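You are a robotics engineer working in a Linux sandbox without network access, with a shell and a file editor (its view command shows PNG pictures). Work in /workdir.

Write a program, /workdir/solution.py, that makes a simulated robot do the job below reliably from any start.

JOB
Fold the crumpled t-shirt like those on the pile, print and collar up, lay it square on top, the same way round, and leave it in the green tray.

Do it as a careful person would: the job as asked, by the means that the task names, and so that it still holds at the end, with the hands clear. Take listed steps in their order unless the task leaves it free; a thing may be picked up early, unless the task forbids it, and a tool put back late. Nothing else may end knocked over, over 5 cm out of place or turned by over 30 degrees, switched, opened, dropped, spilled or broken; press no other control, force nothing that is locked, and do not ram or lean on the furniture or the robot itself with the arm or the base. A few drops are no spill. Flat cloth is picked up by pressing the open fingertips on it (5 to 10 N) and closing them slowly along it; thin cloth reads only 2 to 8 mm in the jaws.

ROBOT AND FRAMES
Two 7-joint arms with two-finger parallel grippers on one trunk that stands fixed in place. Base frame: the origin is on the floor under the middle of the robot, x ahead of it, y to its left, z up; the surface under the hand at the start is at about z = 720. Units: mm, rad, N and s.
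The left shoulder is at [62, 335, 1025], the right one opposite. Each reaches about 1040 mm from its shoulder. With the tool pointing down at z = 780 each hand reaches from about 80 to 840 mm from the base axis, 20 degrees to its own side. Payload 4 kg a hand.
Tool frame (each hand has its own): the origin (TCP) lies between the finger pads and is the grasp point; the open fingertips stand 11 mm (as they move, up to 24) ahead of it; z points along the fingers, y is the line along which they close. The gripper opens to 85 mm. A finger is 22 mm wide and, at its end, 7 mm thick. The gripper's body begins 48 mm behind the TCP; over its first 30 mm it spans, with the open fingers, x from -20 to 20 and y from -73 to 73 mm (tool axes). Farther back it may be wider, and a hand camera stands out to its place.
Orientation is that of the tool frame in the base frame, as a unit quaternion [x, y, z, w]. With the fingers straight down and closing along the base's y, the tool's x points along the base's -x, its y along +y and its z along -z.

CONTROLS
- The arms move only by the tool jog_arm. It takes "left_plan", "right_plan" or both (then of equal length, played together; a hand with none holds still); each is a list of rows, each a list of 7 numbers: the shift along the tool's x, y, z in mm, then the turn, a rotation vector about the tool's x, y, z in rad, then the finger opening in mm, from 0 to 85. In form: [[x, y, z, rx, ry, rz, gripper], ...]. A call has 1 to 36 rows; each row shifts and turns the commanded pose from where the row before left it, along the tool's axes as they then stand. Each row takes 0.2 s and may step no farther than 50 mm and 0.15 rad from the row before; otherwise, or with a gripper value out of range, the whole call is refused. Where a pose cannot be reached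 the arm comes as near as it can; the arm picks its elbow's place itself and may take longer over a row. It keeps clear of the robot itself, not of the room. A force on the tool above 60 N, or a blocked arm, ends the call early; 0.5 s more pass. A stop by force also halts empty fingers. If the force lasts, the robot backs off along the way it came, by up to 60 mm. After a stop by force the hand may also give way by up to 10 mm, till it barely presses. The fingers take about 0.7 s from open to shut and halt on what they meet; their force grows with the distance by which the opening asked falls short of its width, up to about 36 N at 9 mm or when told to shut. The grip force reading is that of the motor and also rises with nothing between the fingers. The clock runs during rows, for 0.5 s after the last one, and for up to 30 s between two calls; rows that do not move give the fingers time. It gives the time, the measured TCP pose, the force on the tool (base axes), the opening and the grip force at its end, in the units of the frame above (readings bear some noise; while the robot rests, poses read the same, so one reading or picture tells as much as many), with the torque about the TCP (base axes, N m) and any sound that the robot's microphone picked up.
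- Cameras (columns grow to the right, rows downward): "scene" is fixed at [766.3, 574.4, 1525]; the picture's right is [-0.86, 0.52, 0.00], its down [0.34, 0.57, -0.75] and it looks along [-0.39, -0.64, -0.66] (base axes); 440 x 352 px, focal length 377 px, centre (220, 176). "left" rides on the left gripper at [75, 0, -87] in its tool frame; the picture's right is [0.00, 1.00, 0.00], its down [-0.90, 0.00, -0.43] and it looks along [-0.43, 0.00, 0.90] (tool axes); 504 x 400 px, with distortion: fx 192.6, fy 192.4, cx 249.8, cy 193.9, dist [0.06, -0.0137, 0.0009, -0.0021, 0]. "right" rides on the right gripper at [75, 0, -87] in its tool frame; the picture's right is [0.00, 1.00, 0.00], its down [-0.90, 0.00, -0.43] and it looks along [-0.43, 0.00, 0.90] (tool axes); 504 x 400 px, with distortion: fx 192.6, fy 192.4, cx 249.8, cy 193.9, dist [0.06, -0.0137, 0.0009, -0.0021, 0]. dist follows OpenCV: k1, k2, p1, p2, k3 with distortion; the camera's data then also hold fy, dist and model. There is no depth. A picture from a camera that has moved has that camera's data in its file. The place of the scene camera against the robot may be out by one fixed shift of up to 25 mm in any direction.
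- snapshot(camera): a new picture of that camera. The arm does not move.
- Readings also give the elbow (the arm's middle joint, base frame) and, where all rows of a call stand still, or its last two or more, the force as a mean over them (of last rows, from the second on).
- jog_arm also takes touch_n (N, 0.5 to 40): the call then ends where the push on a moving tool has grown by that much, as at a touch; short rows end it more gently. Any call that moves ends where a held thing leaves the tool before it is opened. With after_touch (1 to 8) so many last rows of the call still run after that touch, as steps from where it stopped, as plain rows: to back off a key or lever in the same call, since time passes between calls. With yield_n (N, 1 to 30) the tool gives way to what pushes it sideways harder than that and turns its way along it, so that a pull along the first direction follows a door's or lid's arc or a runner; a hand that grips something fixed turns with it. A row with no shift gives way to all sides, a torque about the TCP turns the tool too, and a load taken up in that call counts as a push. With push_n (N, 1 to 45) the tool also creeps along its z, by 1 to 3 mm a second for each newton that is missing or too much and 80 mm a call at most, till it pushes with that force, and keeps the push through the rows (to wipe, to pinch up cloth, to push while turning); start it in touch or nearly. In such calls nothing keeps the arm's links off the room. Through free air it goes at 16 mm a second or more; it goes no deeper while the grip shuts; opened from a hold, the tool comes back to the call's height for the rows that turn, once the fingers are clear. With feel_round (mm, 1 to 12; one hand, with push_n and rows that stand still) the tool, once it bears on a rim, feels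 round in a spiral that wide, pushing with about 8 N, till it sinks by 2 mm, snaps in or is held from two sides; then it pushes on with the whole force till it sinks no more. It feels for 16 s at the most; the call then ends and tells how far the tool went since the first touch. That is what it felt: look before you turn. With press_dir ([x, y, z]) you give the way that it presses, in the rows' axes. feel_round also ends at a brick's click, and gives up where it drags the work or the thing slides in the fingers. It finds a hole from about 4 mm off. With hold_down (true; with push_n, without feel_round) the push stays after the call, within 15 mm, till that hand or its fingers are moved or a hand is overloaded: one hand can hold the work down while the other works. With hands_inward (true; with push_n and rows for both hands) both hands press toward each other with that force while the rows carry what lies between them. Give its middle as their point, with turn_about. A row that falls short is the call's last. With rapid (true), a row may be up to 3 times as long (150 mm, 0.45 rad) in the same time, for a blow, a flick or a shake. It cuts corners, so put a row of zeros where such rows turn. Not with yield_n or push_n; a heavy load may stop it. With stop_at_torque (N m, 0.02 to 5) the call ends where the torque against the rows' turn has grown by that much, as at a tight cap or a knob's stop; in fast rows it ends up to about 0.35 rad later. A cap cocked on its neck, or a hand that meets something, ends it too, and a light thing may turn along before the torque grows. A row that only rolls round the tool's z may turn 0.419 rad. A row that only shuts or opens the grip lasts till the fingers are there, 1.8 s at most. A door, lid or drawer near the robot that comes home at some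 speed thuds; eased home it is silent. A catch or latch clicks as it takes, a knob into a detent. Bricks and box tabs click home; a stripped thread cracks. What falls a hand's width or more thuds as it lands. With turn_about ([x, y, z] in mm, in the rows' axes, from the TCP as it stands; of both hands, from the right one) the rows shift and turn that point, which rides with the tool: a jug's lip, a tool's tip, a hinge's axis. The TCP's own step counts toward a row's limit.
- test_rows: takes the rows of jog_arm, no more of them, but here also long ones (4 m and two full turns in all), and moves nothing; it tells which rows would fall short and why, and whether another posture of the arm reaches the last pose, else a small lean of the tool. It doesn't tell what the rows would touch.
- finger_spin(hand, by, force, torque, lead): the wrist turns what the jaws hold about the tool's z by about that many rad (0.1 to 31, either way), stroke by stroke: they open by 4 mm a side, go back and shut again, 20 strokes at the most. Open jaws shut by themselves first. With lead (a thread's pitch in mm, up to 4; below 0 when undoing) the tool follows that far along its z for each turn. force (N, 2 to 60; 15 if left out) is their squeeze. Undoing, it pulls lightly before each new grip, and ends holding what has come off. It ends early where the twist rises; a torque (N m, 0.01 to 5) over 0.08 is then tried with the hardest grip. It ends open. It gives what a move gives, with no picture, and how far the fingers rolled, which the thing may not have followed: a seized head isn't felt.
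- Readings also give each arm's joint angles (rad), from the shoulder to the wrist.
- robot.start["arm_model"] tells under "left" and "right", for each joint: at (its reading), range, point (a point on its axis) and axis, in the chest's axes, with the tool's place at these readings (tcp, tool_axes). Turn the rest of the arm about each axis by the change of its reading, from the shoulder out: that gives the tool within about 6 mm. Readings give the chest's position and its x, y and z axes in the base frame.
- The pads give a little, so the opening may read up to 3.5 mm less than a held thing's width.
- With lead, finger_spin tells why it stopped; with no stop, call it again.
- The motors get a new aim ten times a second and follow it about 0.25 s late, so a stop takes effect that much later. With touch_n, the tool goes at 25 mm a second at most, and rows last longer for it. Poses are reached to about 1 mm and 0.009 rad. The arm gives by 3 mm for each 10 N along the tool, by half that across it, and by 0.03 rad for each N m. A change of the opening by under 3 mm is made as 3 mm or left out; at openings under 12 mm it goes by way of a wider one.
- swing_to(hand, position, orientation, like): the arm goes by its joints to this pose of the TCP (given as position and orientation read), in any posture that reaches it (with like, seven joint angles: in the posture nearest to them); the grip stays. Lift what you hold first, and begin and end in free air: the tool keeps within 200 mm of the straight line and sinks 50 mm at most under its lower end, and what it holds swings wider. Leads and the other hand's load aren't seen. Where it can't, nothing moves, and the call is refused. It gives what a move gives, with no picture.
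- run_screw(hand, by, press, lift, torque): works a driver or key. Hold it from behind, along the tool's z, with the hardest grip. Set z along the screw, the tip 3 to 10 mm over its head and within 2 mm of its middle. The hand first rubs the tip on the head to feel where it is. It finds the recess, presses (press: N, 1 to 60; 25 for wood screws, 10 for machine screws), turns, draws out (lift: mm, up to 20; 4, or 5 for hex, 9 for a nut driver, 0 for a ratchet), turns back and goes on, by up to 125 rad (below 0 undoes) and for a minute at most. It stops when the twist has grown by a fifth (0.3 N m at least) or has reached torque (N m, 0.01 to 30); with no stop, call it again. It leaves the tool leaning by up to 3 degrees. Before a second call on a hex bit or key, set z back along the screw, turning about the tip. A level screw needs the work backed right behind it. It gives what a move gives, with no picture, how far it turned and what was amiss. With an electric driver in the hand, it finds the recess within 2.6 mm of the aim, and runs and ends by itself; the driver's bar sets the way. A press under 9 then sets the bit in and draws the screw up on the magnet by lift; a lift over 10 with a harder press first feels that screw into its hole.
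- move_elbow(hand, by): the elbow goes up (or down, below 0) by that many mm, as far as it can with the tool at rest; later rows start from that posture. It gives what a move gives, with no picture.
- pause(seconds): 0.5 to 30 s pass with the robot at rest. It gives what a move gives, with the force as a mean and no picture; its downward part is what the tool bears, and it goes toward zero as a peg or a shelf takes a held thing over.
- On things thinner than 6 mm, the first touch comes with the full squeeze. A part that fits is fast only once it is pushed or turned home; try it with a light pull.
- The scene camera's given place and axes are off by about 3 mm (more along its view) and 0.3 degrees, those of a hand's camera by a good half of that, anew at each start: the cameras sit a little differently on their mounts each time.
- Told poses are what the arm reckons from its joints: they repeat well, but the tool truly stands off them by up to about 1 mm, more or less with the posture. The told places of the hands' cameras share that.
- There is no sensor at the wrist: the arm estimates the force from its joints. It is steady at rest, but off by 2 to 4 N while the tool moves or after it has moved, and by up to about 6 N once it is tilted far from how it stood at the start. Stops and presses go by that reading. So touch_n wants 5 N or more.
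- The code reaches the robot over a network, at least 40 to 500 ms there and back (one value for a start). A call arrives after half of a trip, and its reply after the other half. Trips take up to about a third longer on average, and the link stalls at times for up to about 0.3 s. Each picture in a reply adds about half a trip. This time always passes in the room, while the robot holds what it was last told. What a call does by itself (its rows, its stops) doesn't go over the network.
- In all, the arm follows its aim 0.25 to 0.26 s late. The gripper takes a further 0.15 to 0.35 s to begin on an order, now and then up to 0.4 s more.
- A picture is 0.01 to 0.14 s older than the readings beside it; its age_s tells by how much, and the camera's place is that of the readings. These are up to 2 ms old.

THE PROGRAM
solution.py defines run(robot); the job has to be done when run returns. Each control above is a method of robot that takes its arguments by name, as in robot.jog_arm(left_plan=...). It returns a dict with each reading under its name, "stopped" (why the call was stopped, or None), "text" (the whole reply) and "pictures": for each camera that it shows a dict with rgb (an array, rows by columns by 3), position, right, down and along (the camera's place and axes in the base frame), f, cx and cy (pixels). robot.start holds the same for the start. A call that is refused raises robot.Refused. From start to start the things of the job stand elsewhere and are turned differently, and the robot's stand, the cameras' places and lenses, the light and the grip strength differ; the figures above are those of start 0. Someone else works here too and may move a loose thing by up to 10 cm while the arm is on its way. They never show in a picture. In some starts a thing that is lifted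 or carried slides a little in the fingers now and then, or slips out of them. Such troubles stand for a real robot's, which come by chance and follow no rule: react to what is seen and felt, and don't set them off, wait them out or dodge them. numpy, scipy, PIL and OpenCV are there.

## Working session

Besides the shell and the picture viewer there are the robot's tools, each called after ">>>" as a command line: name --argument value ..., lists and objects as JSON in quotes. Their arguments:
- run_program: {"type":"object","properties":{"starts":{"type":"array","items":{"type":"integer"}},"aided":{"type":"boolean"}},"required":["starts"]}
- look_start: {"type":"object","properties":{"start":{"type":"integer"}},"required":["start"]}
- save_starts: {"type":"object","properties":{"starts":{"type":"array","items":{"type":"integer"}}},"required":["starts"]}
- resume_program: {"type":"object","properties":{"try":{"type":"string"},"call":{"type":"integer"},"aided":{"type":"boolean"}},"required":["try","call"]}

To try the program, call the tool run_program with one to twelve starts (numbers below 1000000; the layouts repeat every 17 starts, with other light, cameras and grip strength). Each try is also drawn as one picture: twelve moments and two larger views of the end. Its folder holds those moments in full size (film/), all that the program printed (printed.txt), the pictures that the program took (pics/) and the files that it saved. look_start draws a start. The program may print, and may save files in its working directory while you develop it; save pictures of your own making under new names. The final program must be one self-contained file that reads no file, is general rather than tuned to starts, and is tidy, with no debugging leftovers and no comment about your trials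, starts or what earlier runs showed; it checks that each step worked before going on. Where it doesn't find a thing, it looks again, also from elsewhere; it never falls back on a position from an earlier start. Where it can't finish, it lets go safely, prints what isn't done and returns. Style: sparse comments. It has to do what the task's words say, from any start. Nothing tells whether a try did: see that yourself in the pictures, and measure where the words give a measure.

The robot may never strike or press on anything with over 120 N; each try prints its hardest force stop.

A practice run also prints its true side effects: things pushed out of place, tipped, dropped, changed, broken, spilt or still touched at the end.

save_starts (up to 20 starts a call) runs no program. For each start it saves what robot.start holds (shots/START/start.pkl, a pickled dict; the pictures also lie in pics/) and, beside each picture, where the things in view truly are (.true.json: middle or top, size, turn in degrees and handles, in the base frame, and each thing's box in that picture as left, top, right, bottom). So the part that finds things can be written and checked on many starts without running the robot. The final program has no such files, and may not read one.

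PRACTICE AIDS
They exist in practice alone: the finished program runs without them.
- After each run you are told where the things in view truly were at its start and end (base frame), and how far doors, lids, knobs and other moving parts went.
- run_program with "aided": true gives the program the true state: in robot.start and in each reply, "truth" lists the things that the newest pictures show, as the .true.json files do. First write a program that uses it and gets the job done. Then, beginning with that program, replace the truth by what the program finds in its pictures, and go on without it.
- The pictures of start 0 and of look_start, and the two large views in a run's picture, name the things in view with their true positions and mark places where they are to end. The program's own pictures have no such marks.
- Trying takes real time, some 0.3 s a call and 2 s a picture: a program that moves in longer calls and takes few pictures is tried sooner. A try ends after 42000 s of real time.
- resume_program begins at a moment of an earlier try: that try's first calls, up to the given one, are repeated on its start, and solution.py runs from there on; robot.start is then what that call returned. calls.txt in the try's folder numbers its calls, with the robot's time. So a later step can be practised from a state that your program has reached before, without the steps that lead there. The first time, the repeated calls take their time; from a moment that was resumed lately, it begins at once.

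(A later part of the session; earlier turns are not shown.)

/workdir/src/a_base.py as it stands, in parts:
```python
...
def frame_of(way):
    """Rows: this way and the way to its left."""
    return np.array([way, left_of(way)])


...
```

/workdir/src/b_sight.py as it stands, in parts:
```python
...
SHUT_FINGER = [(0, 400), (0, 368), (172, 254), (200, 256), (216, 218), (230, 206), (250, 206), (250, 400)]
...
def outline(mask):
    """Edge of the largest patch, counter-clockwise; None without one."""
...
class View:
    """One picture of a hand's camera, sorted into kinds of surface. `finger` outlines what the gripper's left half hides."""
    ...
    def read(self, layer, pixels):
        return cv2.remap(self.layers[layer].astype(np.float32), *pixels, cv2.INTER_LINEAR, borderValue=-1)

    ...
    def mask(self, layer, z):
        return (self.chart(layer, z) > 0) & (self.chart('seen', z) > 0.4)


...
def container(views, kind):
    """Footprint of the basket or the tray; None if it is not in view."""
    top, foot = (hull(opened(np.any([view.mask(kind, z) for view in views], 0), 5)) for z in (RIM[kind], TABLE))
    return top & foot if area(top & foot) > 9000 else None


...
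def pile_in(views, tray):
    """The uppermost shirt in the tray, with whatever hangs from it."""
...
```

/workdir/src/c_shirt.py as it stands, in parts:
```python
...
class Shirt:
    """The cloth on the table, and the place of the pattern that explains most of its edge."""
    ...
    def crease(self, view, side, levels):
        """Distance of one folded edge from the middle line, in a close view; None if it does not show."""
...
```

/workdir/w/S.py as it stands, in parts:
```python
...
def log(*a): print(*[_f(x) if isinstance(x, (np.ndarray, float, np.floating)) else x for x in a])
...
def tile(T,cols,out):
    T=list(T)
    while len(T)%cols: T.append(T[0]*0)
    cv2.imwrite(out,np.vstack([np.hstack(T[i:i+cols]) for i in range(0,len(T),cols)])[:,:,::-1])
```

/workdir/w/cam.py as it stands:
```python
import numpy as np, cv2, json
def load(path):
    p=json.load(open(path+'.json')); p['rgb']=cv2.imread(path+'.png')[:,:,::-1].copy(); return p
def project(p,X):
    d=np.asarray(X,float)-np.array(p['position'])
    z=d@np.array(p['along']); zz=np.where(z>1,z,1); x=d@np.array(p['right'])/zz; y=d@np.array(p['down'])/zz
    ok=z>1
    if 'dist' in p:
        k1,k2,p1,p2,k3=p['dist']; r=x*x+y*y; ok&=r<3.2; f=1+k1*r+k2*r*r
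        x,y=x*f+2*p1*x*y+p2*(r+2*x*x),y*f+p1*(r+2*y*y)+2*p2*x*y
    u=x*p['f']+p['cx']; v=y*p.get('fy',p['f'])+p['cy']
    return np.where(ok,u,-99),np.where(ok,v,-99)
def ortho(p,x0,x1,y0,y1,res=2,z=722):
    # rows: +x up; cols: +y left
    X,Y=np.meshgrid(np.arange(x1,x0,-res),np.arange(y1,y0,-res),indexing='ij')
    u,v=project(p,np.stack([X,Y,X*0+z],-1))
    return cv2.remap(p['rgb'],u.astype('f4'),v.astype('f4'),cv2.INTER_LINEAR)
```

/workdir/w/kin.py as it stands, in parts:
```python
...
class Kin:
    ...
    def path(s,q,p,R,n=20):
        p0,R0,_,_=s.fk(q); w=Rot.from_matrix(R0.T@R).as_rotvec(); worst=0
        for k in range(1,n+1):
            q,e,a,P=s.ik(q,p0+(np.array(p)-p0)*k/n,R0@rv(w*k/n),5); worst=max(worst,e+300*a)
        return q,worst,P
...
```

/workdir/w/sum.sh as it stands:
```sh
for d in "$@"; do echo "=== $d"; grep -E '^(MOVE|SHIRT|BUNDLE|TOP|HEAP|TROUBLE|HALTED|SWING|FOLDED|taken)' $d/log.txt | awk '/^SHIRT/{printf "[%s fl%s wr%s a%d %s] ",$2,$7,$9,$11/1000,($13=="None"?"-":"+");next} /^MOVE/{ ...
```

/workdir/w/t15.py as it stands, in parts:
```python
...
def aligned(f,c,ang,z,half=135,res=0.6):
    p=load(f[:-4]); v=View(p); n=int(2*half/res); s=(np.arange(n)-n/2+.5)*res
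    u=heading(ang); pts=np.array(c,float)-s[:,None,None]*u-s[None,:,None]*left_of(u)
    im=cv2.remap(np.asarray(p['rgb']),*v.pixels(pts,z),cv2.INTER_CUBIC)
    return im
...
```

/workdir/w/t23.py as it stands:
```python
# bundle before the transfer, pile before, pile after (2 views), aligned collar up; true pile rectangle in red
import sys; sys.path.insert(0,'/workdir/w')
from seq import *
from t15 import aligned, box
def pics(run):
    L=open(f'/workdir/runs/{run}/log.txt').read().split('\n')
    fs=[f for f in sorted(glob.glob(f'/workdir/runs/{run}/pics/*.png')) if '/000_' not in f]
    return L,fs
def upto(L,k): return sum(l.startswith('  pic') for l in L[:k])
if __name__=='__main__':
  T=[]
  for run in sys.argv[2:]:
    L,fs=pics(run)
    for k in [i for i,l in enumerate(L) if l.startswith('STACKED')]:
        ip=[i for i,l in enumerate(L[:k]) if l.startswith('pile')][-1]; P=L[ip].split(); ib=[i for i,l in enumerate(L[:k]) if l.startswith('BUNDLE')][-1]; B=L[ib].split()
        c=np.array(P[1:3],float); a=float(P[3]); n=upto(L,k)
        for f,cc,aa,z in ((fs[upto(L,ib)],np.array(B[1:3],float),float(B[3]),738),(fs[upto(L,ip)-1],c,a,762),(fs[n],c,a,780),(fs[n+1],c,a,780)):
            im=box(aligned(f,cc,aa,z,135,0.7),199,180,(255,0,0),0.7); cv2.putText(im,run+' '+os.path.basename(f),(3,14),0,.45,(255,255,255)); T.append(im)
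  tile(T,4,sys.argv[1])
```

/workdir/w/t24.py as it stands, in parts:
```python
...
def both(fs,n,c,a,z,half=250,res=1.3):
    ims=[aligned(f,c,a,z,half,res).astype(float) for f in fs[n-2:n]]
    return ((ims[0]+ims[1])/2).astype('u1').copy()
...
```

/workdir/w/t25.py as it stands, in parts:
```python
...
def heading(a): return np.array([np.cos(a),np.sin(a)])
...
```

```bash
cd /workdir; bash w/sum.sh runs/013_* | cut -c1-700; grep -E '^(DRAW|FOLDED)' runs/013_*/log.txt | sed 's/runs.013_start//; s/.log.txt//'
```

```text
=== runs/013_start121
tip [0.45 fl229 wr41 a52 -] ends [0.83 fl179 wr58 a88 +] shoulders [0.83 fl14 wr12 a113 -] hem HALTED HALTED [0.92 fl7.79 wr3.41 a116 -]  81 83 85 86 86 85 82 83 83 | 142 144 144 145 145 175 196 191 155 83 85 85 86 87 86 86 87 85 | 85 84 84 83 83 81 79 78 78
BUNDLE 505 -6.32 1.45 183 168 -4.28 5.84 
BUNDLE 505 -6.52 1.46 185 167 -4.11 6.09 
TOP 796 774 798 -5.75 -4.53 178 175 -6.33 6.92 -0.01 
=== runs/013_start122
tip [0.37 fl183 wr24 a55 -] ends [0.69 fl104 wr23 a93 -] hem [0.90 fl16 wr2.23 a118 -]  82 83 85 87 87 87 87 89 91 | 143 141 143 145 145 192 217 226 160 82 84 87 91 95 97 101 105 108 | 87 86 83 79 76 73 70 67 66
TROUBLE a move was stopped in row 5 (right hand): the held thing left the tool; the commanded pose is now the measured one [0.61 fl219 wr183 a49 -] hem [0.58 fl163 wr25 a70 -] hem [0.50 fl151 wr20 a68 -] ends [0.57 fl171 wr38 a82 -] shoulders [0.89 fl11 wr4.55 a115 -]  79 79 79 79 79 79 81 83 81 | 145 145 145 143 143 175 174 169 151 79 81 81 83 83 85 87 90 89 | 89 90 89 86 87 85 83 85 73
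TROUBLE the shirt slipped from the fingers [0.51 fl222 wr28 a31 -] tip [0.40 fl229 wr29 a50 -] ends [0.65 fl181 wr110 a78 +] shoulders [0.83 fl7.79 wr3.79 a111 -]  84 87 86 85 84 83 83 83 82 | 138 143 145 145 143 165 171 170 160 85 87 86 86 85 85 84 84 84 | 90 87 80 82 80 80 82 83 85
TROUBLE the shirt slipped from the fingers 
=== runs/013_start125
tip [0.36 fl142 wr53 a54 -] ends [0.68 fl101 wr33 a92 -] hem [0.86 fl9 wr3.06 a115 -]  89 85 82 77 77 72 69 69 65 | 147 147 147 145 146 177 187 170 152
TROUBLE a side fold is crooked [0.59 fl75 wr41 a85 -] ends [0.46 fl220 wr161 a57 -] tip [0.42 fl246 wr169 a49 -] ends [0.69 fl201 wr154 a74 +] shoulders [0.72 fl18 wr8.95 a108 -] hem [0.82 fl13 wr3.09 a112 -]  88 88 89 90 87 87 84 83 80 | 139 142 142 143 144 180 192 174 134 89 90 89 88 88 85 84 82 78 | 89 88 85 85 84 81 79 80 81
BUNDLE 559 163 1.65 193 179 -6.36 -3.55 
BUNDLE 558 163 1.63 192 179 -6.30 -5.00 
TOP 792 772 796 0.51 -3.68 191 172 -14 -3.18 -0.01 
=== runs/013_start126
tip [0.38 fl188 wr31 a49 -] ends [0.80 fl179 wr41 a87 +] shoulders [0.72 fl24 wr6.72 a107 -] hem [0.90 fl17 wr2.14 a114 -]  84 83 82 81 79 75 66 64 59 | 139 141 143 145 147 186 198 190 159
TROUBLE a side fold is crooked [0.64 fl75 wr24 a86 -] ends [0.45 fl213 wr150 a65 -] shoulders HALTED HALTED [0.43 fl167 wr18 a56 -] tip [0.39 fl187 wr26 a54 -] ends [0.73 fl196 wr151 a76 +] shoulders [0.68 fl23 wr13 a106 -] hem [0.90 fl14 wr2.39 a114 -]  86 86 82 80 78 76 71 70 67 | 141 143 143 143 144 185 205 189 151 86 85 82 81 78 77 70 70 67 | 83 83 83 80 78 76 75 73 71
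BUNDLE 538 199 1.74 176 169 19 -3.60 
BUNDLE 538 199 1.74 178 169 19 -3.46 
TOP 796 780 800 1.62 -1.28 172 162 13 -6.85 0.04 
=== runs/013_start127
tip [0.45 fl198 wr42 a53 -] ends [0.83 fl173 wr53 a89 +] shoulders [0.83 fl12 wr5.70 a112 -] hem [0.89 fl14 wr3.01 a114 -]  90 89 89 89 90 90 86 86 84 | 137 139 141 140 142 185 194 184 163 91 91 89 90 92 92 89 88 88 | 83 83 83 81 77 74 74 74 74
BUNDLE 502 93 1.61 182 176 5.39 -9 
BUNDLE 502 93 1.61 183 176 5.85 -10 
TOP 792 778 794 3.06 -3.24 180 177 13 -1.78 0.02 
=== runs/013_start128
tip [0.46 fl194 wr33 a57 -] ends [0.69 fl100 wr27 a93 -] hem [0.85 fl12 wr2.75 a113 -]  80 80 81 81 80 79 79 79 78 | 140 142 143 144 146 177 180 170 149 79 82 81 81 82 80 80 80 79 | 82 84 83 81 78 78 78 78 79
BUNDLE 557 144 1.63 174 169 19 -12 
TROUBLE the folded shirt is not like those on the pile [0.51 fl232 wr62 a28 +] tip [0.57 fl226 wr27 a42 +] tip [0.45 fl172 wr42 a63 +] ends [0.53 fl247 wr157 a43 -] hem [0.79 fl20 wr4.04 a109 -] shoulders [0.74 fl13 wr7.59 a108 -] hem [0.84 fl14 wr4.30 a112 -]  77 81 83 83 83 83 83 86 85 | 135 137 139 141 143 186 191 189 166 77 82 85 83 83 83 84 87 87 | 87 85 81 78 77 76 72 73 71
BUNDLE 551 145 1.64 189 170 13 7.55 
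BUNDLE 551 145 1.66 189 169 13 7.12 
TOP 792 780 794 -0.08 5.46 185 167 7.52 8.72 0.02 
=== runs/013_start129
tip [0.44 fl271 wr65 a51 -] ends [0.76 fl171 wr57 a87 +] shoulders [0.77 fl17 wr10 a110 -] hem [0.85 fl19 wr12 a113 -] shoulders [0.86 fl18 wr4.90 a114 -]  83 84 83 85 85 87 85 85 85 | 145 145 147 147 147 184 196 185 152 83 85 85 89 89 89 89 91 91 | 85 81 79 77 75 73 71 71 78
BUNDLE 550 85 1.61 185 173 0.97 3.68 
BUNDLE 550 85 1.62 186 171 1.42 3.22 
TOP 798 776 802 1.55 -2.30 177 173 0.46 6.14 0.05 
=== runs/013_start131
tip [0.52 fl192 wr27 a57 -] ends [0.83 fl173 wr58 a88 +] shoulders [0.85 fl8.99 wr4.28 a110 -] hem [0.95 fl15 wr3.12 a117 -]  90 90 90 92 92 91 91 93 91 | 139 142 144 144 147 170 212 202 152 89 90 92 94 96 97 97 101 101 | 87 88 86 86 83 81 79 77 75
BUNDLE 473 107 1.63 179 182 14 5.01 
BUNDLE 473 107 1.63 180 182 15 4.98 
TOP 794 776 796 -2.92 -5.01 179 179 8.07 -0.67 -0.02 
=== runs/013_start132
tip [0.38 fl225 wr16 a45 -] ends [0.42 fl191 wr145 a69 -] shoulders [0.59 fl54 wr13 a100 -] hem [0.85 fl25 wr4.22 a112 -] shoulders [0.84 fl9.00 wr2.60 a111 -]  68 70 71 72 67 67 65 65 62 | 138 140 140 141 141 176 181 168 154
TROUBLE a side fold is crooked [0.60 fl87 wr35 a80 -] ends [0.47 fl210 wr164 a61 -] tip [0.37 fl219 wr200 a64 -] ends [0.64 fl131 wr23 a82 -] hem [0.98 fl13 wr8.18 a115 +] shoulders [0.56 fl75 wr16 a94 -] ends [0.58 fl189 wr28 a80 -] shoulders [0.79 fl12 wr3.72 a110 -]  87 86 83 84 84 84 84 85 86 | 135 138 139 140 140 186 212 208 154 87 86 85 88 91 92 92 93 93 | 77 76 75 72 70 69 66 69 59
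BUNDLE 676 149 1.57 182 180 8.43 -2.06 
BUNDLE 675 149 1.57 182 178 8.35 -2.64 
TOP 792 772 798 1.18 -15 181 188 0.77 -5.93 0.06 
TROUBLE the shirt does not lie neatly on the pile 
=== runs/013_start133
tip [0.37 fl200 wr22 a46 -] ends [0.70 fl99 wr30 a91 -] hem [0.87 fl13 wr2.22 a116 -]  85 87 85 85 83 83 84 83 84 | 139 141 142 143 145 180 186 179 156 85 86 85 85 83 83 84 84 84 | 92 89 84 81 81 79 78 78 78
BUNDLE 441 178 1.58 183 181 9 -4.15 
BUNDLE 440 178 1.58 184 180 8.60 -4.94 
TOP 794 776 798 1.57 2.09 178 183 4.49 0.37 0.00 
=== runs/013_start134
tip [0.38 fl217 wr15 a46 -] ends [0.47 fl209 wr145 a68 -] tip [0.45 fl263 wr176 a51 +] ends [0.78 fl196 wr143 a80 +] shoulders [0.75 fl21 wr7.76 a108 -] hem [0.91 fl10 wr2.18 a116 -]  83 83 85 86 87 88 87 88 87 | 143 144 144 144 145 185 198 186 160 83 83 86 88 89 89 89 89 88 | 86 86 87 85 82 79 77 77 76
BUNDLE 577 4.71 1.44 186 178 12 1.94 
BUNDLE 578 4.81 1.44 186 178 12 2.30 
TOP 792 780 796 -8.91 -1.78 180 178 1.17 -8.17 -0.03 
=== runs/013_start135
tip [0.40 fl195 wr40 a48 -] ends [0.85 fl177 wr112 a88 +] shoulders [0.72 fl19 wr8.28 a108 -] hem [0.90 fl10 wr1.62 a114 -]  90 90 90 88 87 87 85 87 88 | 142 142 143 144 144 165 178 175 161 89 90 90 88 87 88 86 87 88 | 88 87 85 84 79 79 79 80 81
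BUNDLE 505 122 1.59 180 187 8.49 1.36 
BUNDLE 504 121 1.57 178 188 9 1.09 
TROUBLE the folded shirt is not like those on the pile [0.50 fl219 wr67 a32 +] tip [0.51 fl272 wr180 a37 -] tip [0.43 fl235 wr35 a59 -] ends [0.68 fl109 wr41 a91 -] hem [0.98 fl12 wr8.70 a113 +] shoulders 
TROUBLE the shirt does not come to lie flat 
121:DRAW left 82 91.5 16 right 82 89.0 12
121:DRAW left 82 87.0 8 right 82 85.0 5
121:DRAW left 82 81.0 -3 right 82 81.0 -3
121:FOLDED 81 83 85 86 86 85 82 83 83 | 142 144 144 145 145 175 196 191 155
121:DRAW left 82 89.0 12 right 75 87.0 21
121:DRAW left 82 84.0 3 right 75 76.0 1
121:FOLDED 83 85 85 86 87 86 86 87 85 | 85 84 84 83 83 81 79 78 78
122:DRAW right 85 96.0 20 left 85 88.0 6
122:DRAW right 85 85.0 0 left 85 87.0 4
122:FOLDED 82 83 85 87 87 87 87 89 91 | 143 141 143 145 145 192 217 226 160
122:DRAW right 85 89.0 8 left 78 85.0 13
122:DRAW right 85 83.0 -3 left 78 75.0 -5
122:FOLDED 82 84 87 91 95 97 101 105 108 | 87 86 83 79 76 73 70 67 66
122:DRAW right 85 93.0 15 left 85 98.0 24
122:DRAW right 85 81.0 -7 left 85 85.0 0
122:FOLDED 79 79 79 79 79 79 81 83 81 | 145 145 145 143 143 175 174 169 151
122:DRAW right 85 92.0 13 left 78 94.0 29
122:DRAW right 85 84.5 -0 left 78 78.0 0
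122:FOLDED 79 81 81 83 83 85 87 90 89 | 89 90 89 86 87 85 83 85 73
122:DRAW right 85 88.0 6 left 85 93.0 15
122:DRAW right 85 88.0 6 left 85 92.0 13
122:DRAW right 85 84.0 -1 left 85 86.0 2
122:FOLDED 84 87 86 85 84 83 83 83 82 | 138 143 145 145 143 165 171 170 160
122:DRAW right 85 93.5 16 left 78 91.5 25
122:DRAW right 85 80.0 -9 left 78 81.0 6
122:DRAW right 85 79.5 -9 left 78 79.0 2
122:FOLDED 85 87 86 86 85 85 84 84 84 | 90 87 80 82 80 80 82 83 85
125:DRAW left 84 80.0 -8 right 84 67.0 -10
125:FOLDED 89 85 82 77 77 72 69 69 65 | 147 147 147 145 146 177 187 170 152
125:DRAW left 84 86.0 3 right 84 91.0 12
125:DRAW left 84 85.5 2 right 84 88.0 6
125:DRAW left 84 82.0 -4 right 84 85.0 1
125:FOLDED 88 88 89 90 87 87 84 83 80 | 139 142 142 143 144 180 192 174 134
125:DRAW left 84 85.0 1 right 77 77.0 -1
125:FOLDED 89 90 89 88 88 85 84 82 78 | 89 88 85 85 84 81 79 80 81
126:DRAW left 83 84.0 2 right 83 65.0 -10
126:FOLDED 84 83 82 81 79 75 66 64 59 | 139 141 143 145 147 186 198 190 159
126:DRAW left 83 90.0 13 right 83 69.0 -10
126:DRAW left 83 85.0 4 right 83 69.0 -10
126:FOLDED 86 86 82 80 78 76 71 70 67 | 141 143 143 143 144 185 205 189 151
126:DRAW left 83 81.0 -3 right 76 75.0 -2
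126:FOLDED 86 85 82 81 78 77 70 70 67 | 83 83 83 80 78 76 75 73 71
127:DRAW left 85 92.0 13 right 85 90.0 9
127:DRAW left 85 89.0 8 right 85 89.0 8
127:DRAW left 85 85.0 0 right 85 84.0 -1
127:FOLDED 90 89 89 89 90 90 86 86 84 | 137 139 141 140 142 185 194 184 163
127:DRAW left 85 89.0 8 right 78 84.0 11
127:DRAW left 85 86.0 2 right 78 79.0 2
127:FOLDED 91 91 89 90 92 92 89 88 88 | 83 83 83 81 77 74 74 74 74
128:DRAW left 82 87.0 9 right 82 81.0 -2
128:DRAW left 82 87.0 9 right 82 81.0 -2
128:DRAW left 82 85.0 5 right 82 81.5 -1
128:FOLDED 80 80 81 81 80 79 79 79 78 | 140 142 143 144 146 177 180 170 149
128:DRAW left 82 86.0 7 right 75 85.0 18
128:DRAW left 82 81.0 -2 right 75 78.0 5
128:FOLDED 79 82 81 81 82 80 80 80 79 | 82 84 83 81 78 78 78 78 79
128:DRAW left 82 94.0 21 right 82 93.0 19
128:DRAW left 82 83.5 2 right 82 85.0 5
128:FOLDED 77 81 83 83 83 83 83 86 85 | 135 137 139 141 143 186 191 189 166
128:DRAW left 82 81.0 -2 right 75 71.0 -8
128:FOLDED 77 82 85 83 83 83 84 87 87 | 87 85 81 78 77 76 72 73 71
129:DRAW left 84 92.0 15 right 84 96.0 22
129:DRAW left 84 85.0 2 right 84 90.0 11
129:DRAW left 84 82.0 -3 right 84 85.0 2
129:FOLDED 83 84 83 85 85 87 85 85 85 | 145 145 147 147 147 184 196 185 152
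129:DRAW left 84 87.0 6 right 77 88.0 20
129:DRAW left 84 82.0 -3 right 77 82.0 9
129:DRAW left 84 81.5 -4 right 77 77.0 0
129:FOLDED 83 85 85 89 89 89 89 91 91 | 85 81 79 77 75 73 71 71 78
131:DRAW left 87 95.0 14 right 87 97.0 18
131:DRAW left 87 88.0 2 right 87 89.0 3
131:FOLDED 90 90 90 92 92 91 91 93 91 | 139 142 144 144 147 170 212 202 152
131:DRAW left 87 89.0 3 right 80 84.0 7
131:DRAW left 87 88.0 2 right 80 81.0 2
131:FOLDED 89 90 92 94 96 97 97 101 101 | 87 88 86 86 83 81 79 77 75
132:DRAW left 84 69.0 -10 right 84 64.0 -10
132:FOLDED 68 70 71 72 67 67 65 65 62 | 138 140 140 141 141 176 181 168 154
132:DRAW left 84 83.0 -1 right 84 82.0 -3
132:FOLDED 87 86 83 84 84 84 84 85 86 | 135 138 139 140 140 186 212 208 154
132:DRAW left 84 84.0 1 right 77 84.0 13
132:DRAW left 84 82.0 -3 right 77 77.0 1
132:FOLDED 87 86 85 88 91 92 92 93 93 | 77 76 75 72 70 69 66 69 59
133:DRAW left 85 88.0 6 right 85 95.0 18
133:DRAW left 85 83.0 -3 right 85 90.0 9
133:DRAW left 85 82.0 -5 right 85 85.0 0
133:FOLDED 85 87 85 85 83 83 84 83 84 | 139 141 142 143 145 180 186 179 156
133:DRAW left 85 85.0 0 right 78 80.0 4
133:FOLDED 85 86 85 85 83 83 84 84 84 | 92 89 84 81 81 79 78 78 78
134:DRAW left 84 94.0 18 right 84 91.0 12
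134:DRAW left 84 88.0 7 right 84 88.0 7
134:DRAW left 84 82.5 -3 right 84 84.0 -0
134:FOLDED 83 83 85 86 87 88 87 88 87 | 143 144 144 144 145 185 198 186 160
134:DRAW left 84 84.0 -0 right 77 80.0 5
134:DRAW left 84 84.0 -0 right 77 79.0 3
134:FOLDED 83 83 86 88 89 89 89 89 88 | 86 86 87 85 82 79 77 77 76
135:DRAW left 86 91.0 9 right 86 92.0 11
135:DRAW left 86 87.0 2 right 86 89.0 6
135:DRAW left 86 84.0 -3 right 86 86.0 0
135:FOLDED 90 90 90 88 87 87 85 87 88 | 142 142 143 144 144 165 178 175 161
135:DRAW left 86 88.0 4 right 79 74.5 -8
135:FOLDED 89 90 90 88 87 88 86 87 88 | 88 87 85 84 79 79 79 80 81
```

```bash
cd /workdir; grep -E '^(CHECK the (folded|shirt does)|pile |pinched|carried|BUNDLE|TROUBLE|FOLDED)' runs/013_start{135,128,132,122}/log.txt | sed 's/runs.013_start//; s/.log.txt//' | grep -v '^$' | cut -c1-130 | awk '/FOLDED/{n=4} /CHECK|pile|BUNDLE|TROUBLE/{print; next} n>0{print; n--}' | grep -v FOLDED | head -120; python3 w/t21.py runs/013_*
```

```text
135:pile 612 -461 1.21 183 174 758 10 -0.35
135:pinched 2.20 3.70 31 11
135:carried 2.20 3.30
135:pinched 4.10 7.20
135:pinched 3.00 18
135:carried 3.70 3.00
135:BUNDLE 505 122 1.59 180 187 8.49 1.36
135:CHECK the folded shirt is not like those on the pile 8.31 18 1.36 16 3.12 13
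135:pile 612 -461 1.22 184 173 760 9 -0.32
135:pile 406 -208 1.59 182 156 758 9 6.70
135:BUNDLE 504 121 1.57 178 188 9 1.09
135:CHECK the folded shirt is not like those on the pile 27 18 1.09 16 3.97 13
135:TROUBLE the folded shirt is not like those on the pile
135:TROUBLE the shirt does not come to lie flat
128:pile 567 -414 -0.28 187 167 758 8.52 -0.02
128:pinched 2.40 3.10 26 17
128:carried 2.40 2.70
128:pinched 3.70 40
128:pinched 3.10 13
128:carried 3.70 3.10
128:BUNDLE 557 144 1.63 174 169 19 -12
128:CHECK the folded shirt is not like those on the pile 19 18 12 16 1.57 13
128:TROUBLE the folded shirt is not like those on the pile
128:pinched 2.40 3.70 33 13
128:carried 2.40 3.70
128:pinched 4.10 42
128:pinched 3.10 24
128:carried 3.70 2.70
128:BUNDLE 551 145 1.64 189 170 13 7.55
128:CHECK the folded shirt is not like those on the pile 3.43 18 7.55 16 1.41 13
128:pile 567 -413 -0.28 187 167 758 8.16 0.04
128:pile 451 -160 0.13 184 166 758 7.46 0.24
128:BUNDLE 551 145 1.66 189 169 13 7.12
128:CHECK the folded shirt is not like those on the pile 1.18 18 7.12 16 1.55 13
128:CHECK the shirt does not lie neatly on the pile 14 28 9 22 0.05 26 8.48 16 0.02 0.14
132:pile 656 -397 0.43 185 169 764 8.77 0.37
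132:TROUBLE a side fold is crooked
132:pinched 2.40 3.60 4.60 4.00
132:carried 2.40 3.20
132:pinched 2.80 5.30
132:pinched 3.20 3.60 22 4.90
132:carried 3.20 3.60
132:pinched 3.20 3.80
132:pinched 0.00 1.60
132:pinched 6.80 2.30
132:BUNDLE 676 149 1.57 182 180 8.43 -2.06
132:CHECK the folded shirt is not like those on the pile 7.90 18 2.06 16 6.02 13
132:pile 657 -397 0.44 185 170 764 8.13 0.38
132:pile 562 -172 1.23 183 163 764 8.89 3.50
132:BUNDLE 675 149 1.57 182 178 8.35 -2.64
132:CHECK the folded shirt is not like those on the pile 11 18 2.64 16 6.02 13
132:CHECK the shirt does not lie neatly on the pile 26 28 28 22 8.12 26 9 16 0.06 0.14
132:TROUBLE the shirt does not lie neatly on the pile
122:pile 619 207 -1.96 184 172 764 9 -0.72
122:pinched 2.50 2.80 20 10
122:carried 2.00 2.80
122:pinched 3.60 0.00 5.70 22
122:pinched 3.90 5.00
122:TROUBLE a move was stopped in row 5 (right hand): the held thing left the tool; the commanded pose is now the measured one
122:pinched 4.80 2.80 4.10 10
122:pinched 2.50 2.80 22 7.70
122:carried 2.50 2.50
122:pinched 3.90 8.20
122:pinched 0.00 0.10
122:pinched 0.30 0.10
122:TROUBLE the shirt slipped from the fingers
122:pinched 2.50 2.50 13 11
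122:carried 2.50 2.00
122:pinched 3.60 11
122:pinched 1.10 0.70
122:carried 3.60 0.80
122:TROUBLE the shirt slipped from the fingers
tart121 table ( -88, -83) (  75, -85) (  87,  81) ( -91,  85) | pile (-101, -82) (  76,-102) (  88,  72) ( -94,  72) z 779 772 774 786 | neck (  75,   4) top 802.0 | -5.75 -4.53 178 175 -6.33 6.92 -0.01 | mypile (   2,  -2)
tart125 table ( -99, -81) (  92, -86) (  92,  90) ( -91,  87) | pile ( -92, -86) (  92, -94) (  99,  79) (-101,  67) z 775 775 771 785 | neck (  69,  -0) top 799.0 | 0.51 -3.68 191 172 -14 -3.18 -0.01 | mypile (   2,  -2)
tart126 table ( -83, -83) (  81, -86) (  84,  80) ( -89,  76) | pile ( -79, -88) (  93, -88) (  82,  92) ( -85,  74) z 769 772 772 784 | neck (  88, -10) top 805.0 | 1.62 -1.28 172 162 13 -6.85 0.04 | mypile (   2,  -3)
tart127 table ( -83, -85) (  82, -89) (  91,  87) ( -82,  91) | pile ( -80, -96) (  89, -94) (  94,  84) ( -86,  79) z 769 770 765 777 | neck (  86,   1) top 799.0 | 3.06 -3.24 180 177 13 -1.78 0.02 | mypile (   1,  -5)
tart128 table ( -97, -83) (  69, -90) (  81,  81) ( -83,  84) | pile ( -86, -87) (  83, -87) (  84,  92) ( -89,  70) z 781 765 789 779 | neck (  91,  14) top 800.0 | -0.08 5.46 185 167 7.52 8.72 0.02 | mypile (  -0,  -1)
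tart129 table ( -89, -84) (  83, -87) (  93,  86) ( -87,  74) | pile ( -84, -87) (  91, -92) (  88,  90) ( -89,  71) z 773 764 760 779 | neck (  79,   8) top 804.0 | 1.55 -2.30 177 173 0.46 6.14 0.05 | mypile (  -2,  -2)
tart131 table ( -92, -85) (  76, -92) (  89,  81) ( -91,  89) | pile ( -91, -97) (  85, -95) (  78,  84) ( -98,  70) z 775 777 764 782 | neck (  80,   3) top 799.0 | -2.92 -5.01 179 179 8.07 -0.67 -0.02 | mypile (  -4,  -7)
tart132 table ( -86, -75) (  87, -78) (  89,  95) ( -87,  83) | pile ( -88, -88) (  98, -89) (  92,  87) ( -92,  66) z 782 769 772 789 | neck (  78,  -6) top 798.0 | 1.18 -15 181 188 0.77 -5.93 0.06 | mypile (   2,  -8)
tart133 table ( -85, -85) (  87, -95) (  92,  93) ( -91,  76) | pile ( -88, -89) (  96, -98) (  94,  94) ( -92,  71) z 785 763 754 783 | neck (  82,  -1) top 797.0 | 1.57 2.09 178 183 4.49 0.37 0.00 | mypile (  -1,  -3)
tart134 table ( -96, -89) (  79, -91) (  84,  87) ( -87,  88) | pile (-101, -97) (  79, -92) (  76,  84) ( -99,  75) z 773 775 777 781 | neck (  72,  -7) top 798.0 | -8.91 -1.78 180 178 1.17 -8.17 -0.03 | mypile (  -2,  -5)
```

```bash
cd /workdir; cat > w/t28.py <<'EOF'
# held-flap views: run:index of DRAW line
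import sys; sys.path.insert(0,'/workdir/w')
from t23 import *
T=[]
for a in sys.argv[2:]:
    run,i=a.split(':'); L,fs=pics(run); k=[j for j,l in enumerate(L) if l.startswith('DRAW')][int(i)]; n=upto(L,k)
    ks=[j for j,l in enumerate(L[:k]) if l.startswith('SHIRT')][-1]; S_=L[ks].split(); c=np.array(S_[2:4],float); an=float(S_[4])
    kb=[j for j,l in enumerate(L[:k]) if l.startswith(('SHIRT','FOLDED'))][-1]; kf=[j for j,l in enumerate(L) if j>k and l.startswith('FOLDED')][0]
    from t24 import both
    for im in (both(fs,upto(L,kb),c,an,724,250,1.25),*[np.asarray(load(f[:-4])['rgb'])[:,52:452].copy() for f in fs[n-2:n]],both(fs,upto(L,kf),c,an,724,250,1.25)):
        cv2.putText(im,a[4:]+' '+L[k][5:],(3,14),0,.42,(255,255,255)); T.append(im)
tile(T,4,sys.argv[1])
EOF
python3 w/t28.py w/a.png 013_start125:0 013_start126:0 013_start132:0 013_start122:3
```

```text
(no output)
```

View /workdir/w/a.png

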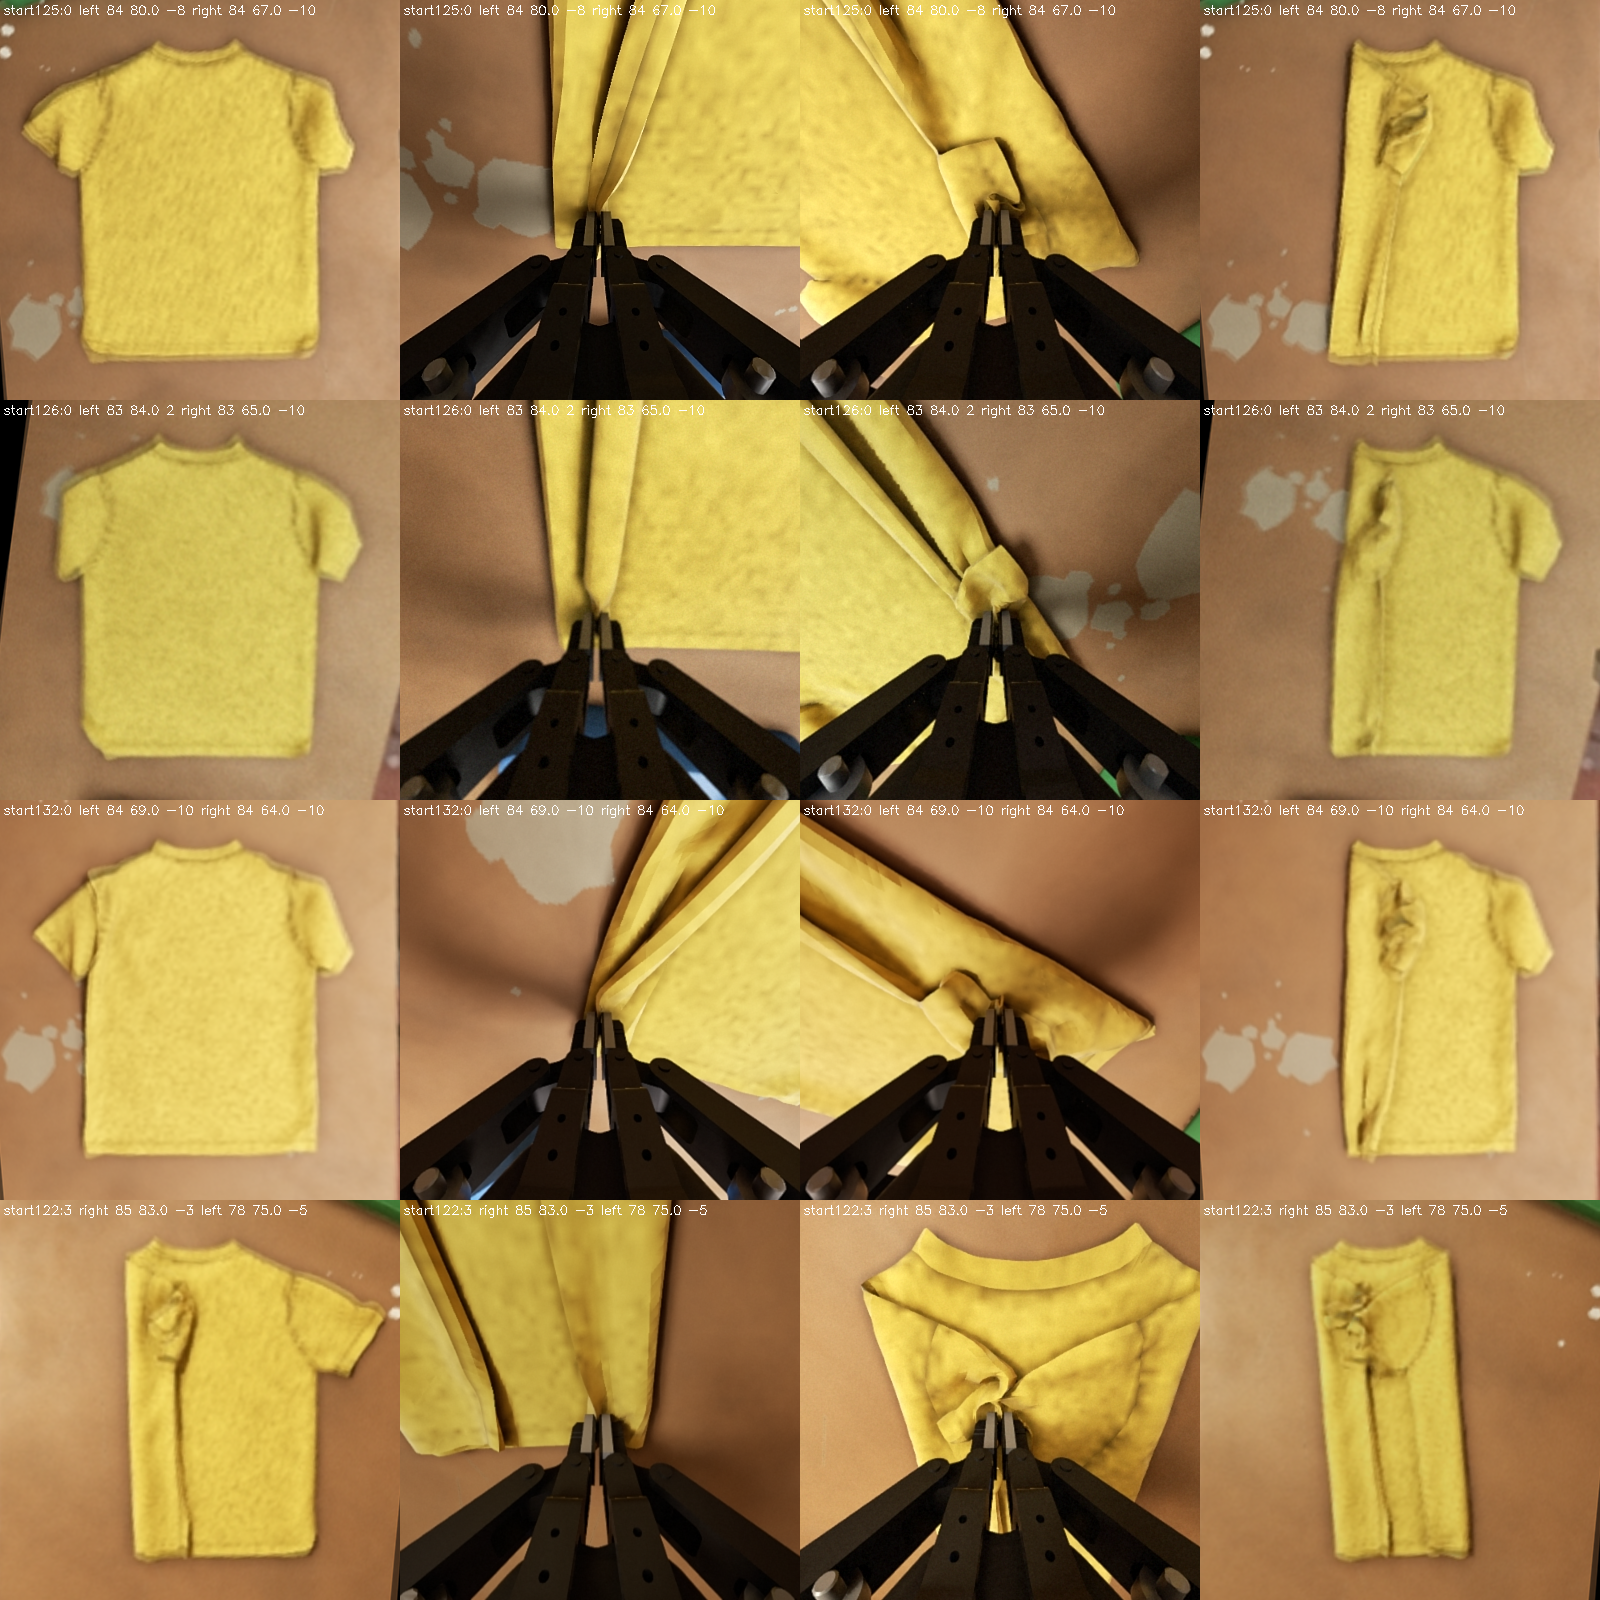

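```bash
cd /workdir; cat > w/t29.py <<'EOF'
# first side's crease during the second fold
import sys; sys.path.insert(0,'/workdir/w')
from t23 import *
import S
S.log=lambda *a:None
for run in sys.argv[1:]:
    L,fs=pics(run); nf=0; out=''
    for k,l in enumerate(L):
        if l.startswith('SHIRT'): S_=l.split(); sh=Shirt.__new__(Shirt); sh.centre=np.array(S_[2:4],float); sh.way=heading(float(S_[4])); nf=0
        if l.startswith('FOLDED'):
            nf+=1; out+=' F%.0f'%np.mean(np.array(l[7:].split('|')[0].split(),float)[-3:])+(' |' if nf==2 else '')
        if l.startswith('DRAW') and nf==1:
            out+=' %s'%sh.crease(View(load(fs[upto(L,k)-1][:-4]),SHUT_FINGER),1,np.arange(40,150,2))
    print(run[4:],out)
EOF
python3 w/t29.py $(cd runs; ls -d 013_*); python3 - <<'EOF'
L=open('/workdir/runs/013_start122/log.txt').read().split('\n')
ks=[i for i,l in enumerate(L) if l.startswith('TROUBLE')]
for k in ks[:3]:
    j=max(i for i in range(k) if L[i].startswith('FOLDED'))
    for l in L[j:k+1]:
        if not l.startswith(('  joints','  truth','CHECK')): print(l[:210])
    print()
EOF
```

```text
start121  F83 83.0 84.0 F86 |
start122  F89 90.0 101.0 F105 | F82 86.0 93.0 F89 | F83 87.0 86.0 88.0 F84 |
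start125  F68 F82 85.0 F81 |
start126  F63 F69 68.0 F69 |
start127  F85 87.0 89.0 F88 |
start128  F79 79.0 80.0 F80 | F85 85.0 F86 |
start129  F85 85.0 86.0 89.0 F90 |
start131  F92 88.0 89.0 F100 |
start132  F64 F85 80.0 87.0 F93 |
start133  F84 83.0 F84 |
start134  F87 89.0 89.0 F89 |
start135  F87 87.0 F87 |
FOLDED 82 84 87 91 95 97 101 105 108 | 87 86 83 79 76 73 70 67 66
carry ['left', 'right'] -0.73 367 98 720 -3.06 0.00 0.00 0.00 497 105 720 0.08 0.00 0.00 0.00
 . t158.4 dt3.8 r12 n9 l[365 122 850 -3.06 l0.03 e4 F1,-1,0 w48.4 g0 el437] r[495 129 850 0.08 l0.03 e3 F-1,-2,-2 w47.9 g0 el27] 
ELBOW left 295
 . t162.6 dt4.2 r12 n1 l[365 122 850 -3.06 l0.03 e4 F1,-0,-1 w48.4 g0 el38] r[495 129 850 0.08 l0.03 e3 F-1,-2,-2 w47.9 g0 el26] 
 . t164.3 dt1.7 r25 n5 l[365 122 720 -3.06 l0.00 e3 F-2,-2,10 w50.1 g3 el39] r[495 129 720 0.08 l0.00 e3 F-1,0,-0 w47.9 g0 el25] 
 . t166.0 dt1.7 r56 n5 l[367 98 721 -3.06 l0.00 e3 F1,6,16 w3.6 g6 el35] r[497 105 720 0.08 l0.00 e5 F-3,2,4 w0.0 g22 el26] 
pinched 3.60 0.00 5.70 22
 . t167.4 dt1.4 r45 n1 l[367 98 721 -3.06 l0.00 e3 F1,5,17 w3.6 g6 el34] r[497 105 750 0.08 l0.00 e3 F-1,-0,-2 w54.9 g0 el25] 
 . t168.7 dt1.3 r37 n3 l[367 98 727 -3.06 l0.06 e3 F2,2,5 w2.8 g4 el27] r[495 127 719 0.08 l0.00 e3 F-2,0,-0 w58.8 g0 el24] 
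 . t170.5 dt1.8 r62 n6 r[497 98 719 0.08 l0.00 e7 F-2,2,3 w3.9 g5 el26] 
pinched 3.90 5.00
 . t172.2 dt1.7 r41 n10 l[393 -228 740 -3.06 l0.00 e204 F2,-2,1 w2.5 g3 el212] r[522 -215 740 0.08 l0.00 e203 F-1,-0,-0 w0.0 g23 el60] stopped in row 5 (right hand): the held thing left the tool; the commanded 
TROUBLE a move was stopped in row 5 (right hand): the held thing left the tool; the commanded pose is now the measured one

FOLDED 79 81 81 83 83 85 87 90 89 | 89 90 89 86 87 85 83 85 73
carry ['left', 'right'] -0.58 387 108 720 -3.10 0.00 0.00 0.00 505 116 720 0.04 0.00 0.00 0.00
 . t305.3 dt4.7 r14 n9 l[386 132 850 -3.10 l0.06 e1 F2,-0,0 w48.4 g0 el177] r[504 140 850 0.04 l0.06 e2 F-2,2,-3 w47.9 g0 el19] 
ELBOW left 49
 . t307.5 dt2.2 r6 n1 l[386 132 850 -3.10 l0.06 e1 F2,-0,0 w48.4 g0 el52] r[504 140 850 0.04 l0.06 e2 F-3,2,-3 w47.9 g0 el19] 
 . t309.9 dt2.4 r30 n5 l[386 132 720 -3.10 l0.00 e2 F-0,0,6 w48.7 g1 el48] r[504 140 850 0.04 l0.06 e2 F-4,0,-2 w47.9 g0 el19] 
 . t311.6 dt1.7 r49 n5 l[387 108 720 -3.10 l0.00 e4 F-0,2,12 w3.9 g8 el52] 
pinched 3.90 8.20
 . t313.3 dt1.7 r50 n5 l[387 108 726 -3.10 l0.09 e1 F1,-0,0 w3.6 g8 el32] r[504 140 720 0.04 l0.00 e2 F-1,-2,3 w47.9 g1 el15] 
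 . t315.0 dt1.7 r50 n5 r[505 116 720 0.04 l0.00 e4 F0,3,5 w0.0 g0 el17] 
pinched 0.00 0.10
 . t316.4 dt1.4 r38 n1 l[387 108 726 -3.10 l0.09 e1 F1,-0,0 w3.6 g8 el33] r[505 116 750 0.04 l0.00 e2 F-1,1,-1 w55.2 g0 el16] 
 . t317.6 dt1.2 r35 n3 l[387 108 732 -3.10 l0.09 e2 F-0,-1,0 w3.6 g8 el35] r[505 138 719 0.04 l0.00 e2 F-0,-2,0 w59.1 g0 el13] 
 . t319.5 dt1.9 r41 n6 r[506 109 719 0.04 l0.00 e6 F-2,2,6 w0.3 g0 el16] 
pinched 0.30 0.10
 . t321.5 dt2.0 r45 n1 l[387 108 732 -3.10 l0.09 e2 F-0,-1,0 w3.6 g8 el35] r[506 109 749 0.04 l0.00 e2 F-2,-0,-1 w61.6 g0 el16] 
 . t322.9 dt1.4 r38 n3 l[387 108 738 -3.10 l0.09 e1 F1,-2,-1 w3.6 g7 el36] r[505 136 718 0.04 l0.00 e2 F-3,0,0 w68.9 g1 el13] 
 . t325.0 dt2.1 r65 n7 r[506 102 718 0.04 l0.00 e7 F-2,2,6 w1.1 g0 el15] 
pinched 1.10 0.00
 . t328.4 dt3.4 r84 n10 l[399 -211 740 -3.10 l0.03 e1 F-0,-1,-0 w3.6 g8 el46] r[517 -210 740 0.04 l0.03 e1 F-0,-0,-2 w0.0 g23 el23] 
  pic 68 scene
carried 3.60 0.00
TROUBLE the shirt slipped from the fingers

FOLDED 85 87 86 86 85 85 84 84 84 | 90 87 80 82 80 80 82 83 85
carry ['left', 'right'] -0.61 393 118 720 -3.06 0.00 0.00 0.00 518 126 720 0.08 0.00 0.00 0.00
 . t446.9 dt4.4 r12 n9 l[391 142 850 -3.06 l0.03 e1 F1,-1,1 w48.4 g0 el414] r[516 150 850 0.08 l0.03 e3 F-2,-0,-2 w47.9 g0 el36] 
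ELBOW left 269
 . t450.8 dt3.9 r9 n1 l[391 142 850 -3.06 l0.03 e1 F2,-1,1 w48.4 g0 el51] r[516 150 850 0.08 l0.03 e3 F-1,-1,-2 w47.9 g0 el35] 
 . t453.2 dt2.4 r20 n5 l[391 142 720 -3.06 l0.00 e2 F2,-0,6 w48.4 g0 el47] r[516 150 850 0.08 l0.03 e4 F-0,-1,-2 w47.9 g0 el35] 
 . t454.9 dt1.7 r28 n5 l[393 118 720 -3.06 l0.00 e4 F-0,3,12 w3.6 g11 el49] 
pinched 3.60 11
 . t456.5 dt1.6 r33 n5 l[393 118 726 -3.06 l0.09 e1 F1,0,1 w3.1 g9 el34] r[516 150 720 0.08 l0.00 e3 F-2,-1,5 w48.4 g1 el41] 
 . t458.2 dt1.7 r33 n5 r[518 126 720 0.08 l0.00 e6 F0,2,8 w1.1 g1 el44] 
pinched 1.10 0.70
 . t461.6 dt3.4 r62 n10 l[418 -196 740 -3.06 l0.03 e2 F1,-0,-1 w3.6 g10 el32] r[543 -185 740 0.08 l0.03 e2 F-2,-1,-2 w0.8 g0 el48] 
  pic 100 scene
carried 3.60 0.80
TROUBLE the shirt slipped from the fingers
```

```bash
cd /workdir; cat > w/t30.py <<'EOF'
# pile views with the mask's outline
import sys; sys.path.insert(0,'/workdir/w')
from t23 import *
T=[]
for a in sys.argv[2:]:
    run,i=a.split(':'); L,fs=pics(run); k=[j for j,l in enumerate(L) if l.startswith('pile ')][int(i)]; n=upto(L,k)
    P=L[k].split(); c=np.array(P[1:3],float); an=float(P[3]); vs=[View(load(f[:-4])) for f in fs[n-2:n]]
    tray=container(vs,'tray'); p=pile_in(vs,tray); print(a,p.size,p.z)
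    for f,v in zip(fs[n-2:n],vs):
        im=aligned(f,c,an,p.z-4,140,0.7)
        for e,col in ((p.edge,(255,0,0)),(outline(v.mask('cloth',p.z-4)&tray),(0,0,255))):
            q=(e-c)@frame_of(heading(an)).T; cv2.polylines(im,[np.c_[(140-q[:,1])/.7,(140-q[:,0])/.7].astype('i4')],True,col,1)
        cv2.putText(im,a[4:]+' %.0f %.0f z%.0f'%(*p.size,p.z),(3,14),0,.45,(255,255,255)); T.append(im)
tile(T,4,sys.argv[1])
EOF
python3 w/t30.py w/a.png 013_start135:1 013_start135:2 013_start132:1 013_start132:2 013_start131:1 013_start131:2
```

```text
013_start135:1 [183.61958748 173.4848706 ] 760.0
013_start135:2 [182.35349755 156.05253481] 758.0
013_start132:1 [185.34597617 169.62298194] 764.0
013_start132:2 [182.55926601 162.6025429 ] 764.0
013_start131:1 [186.2577836  174.21010253] 760.0
013_start131:2 [184.06080463 166.37315846] 762.0
```

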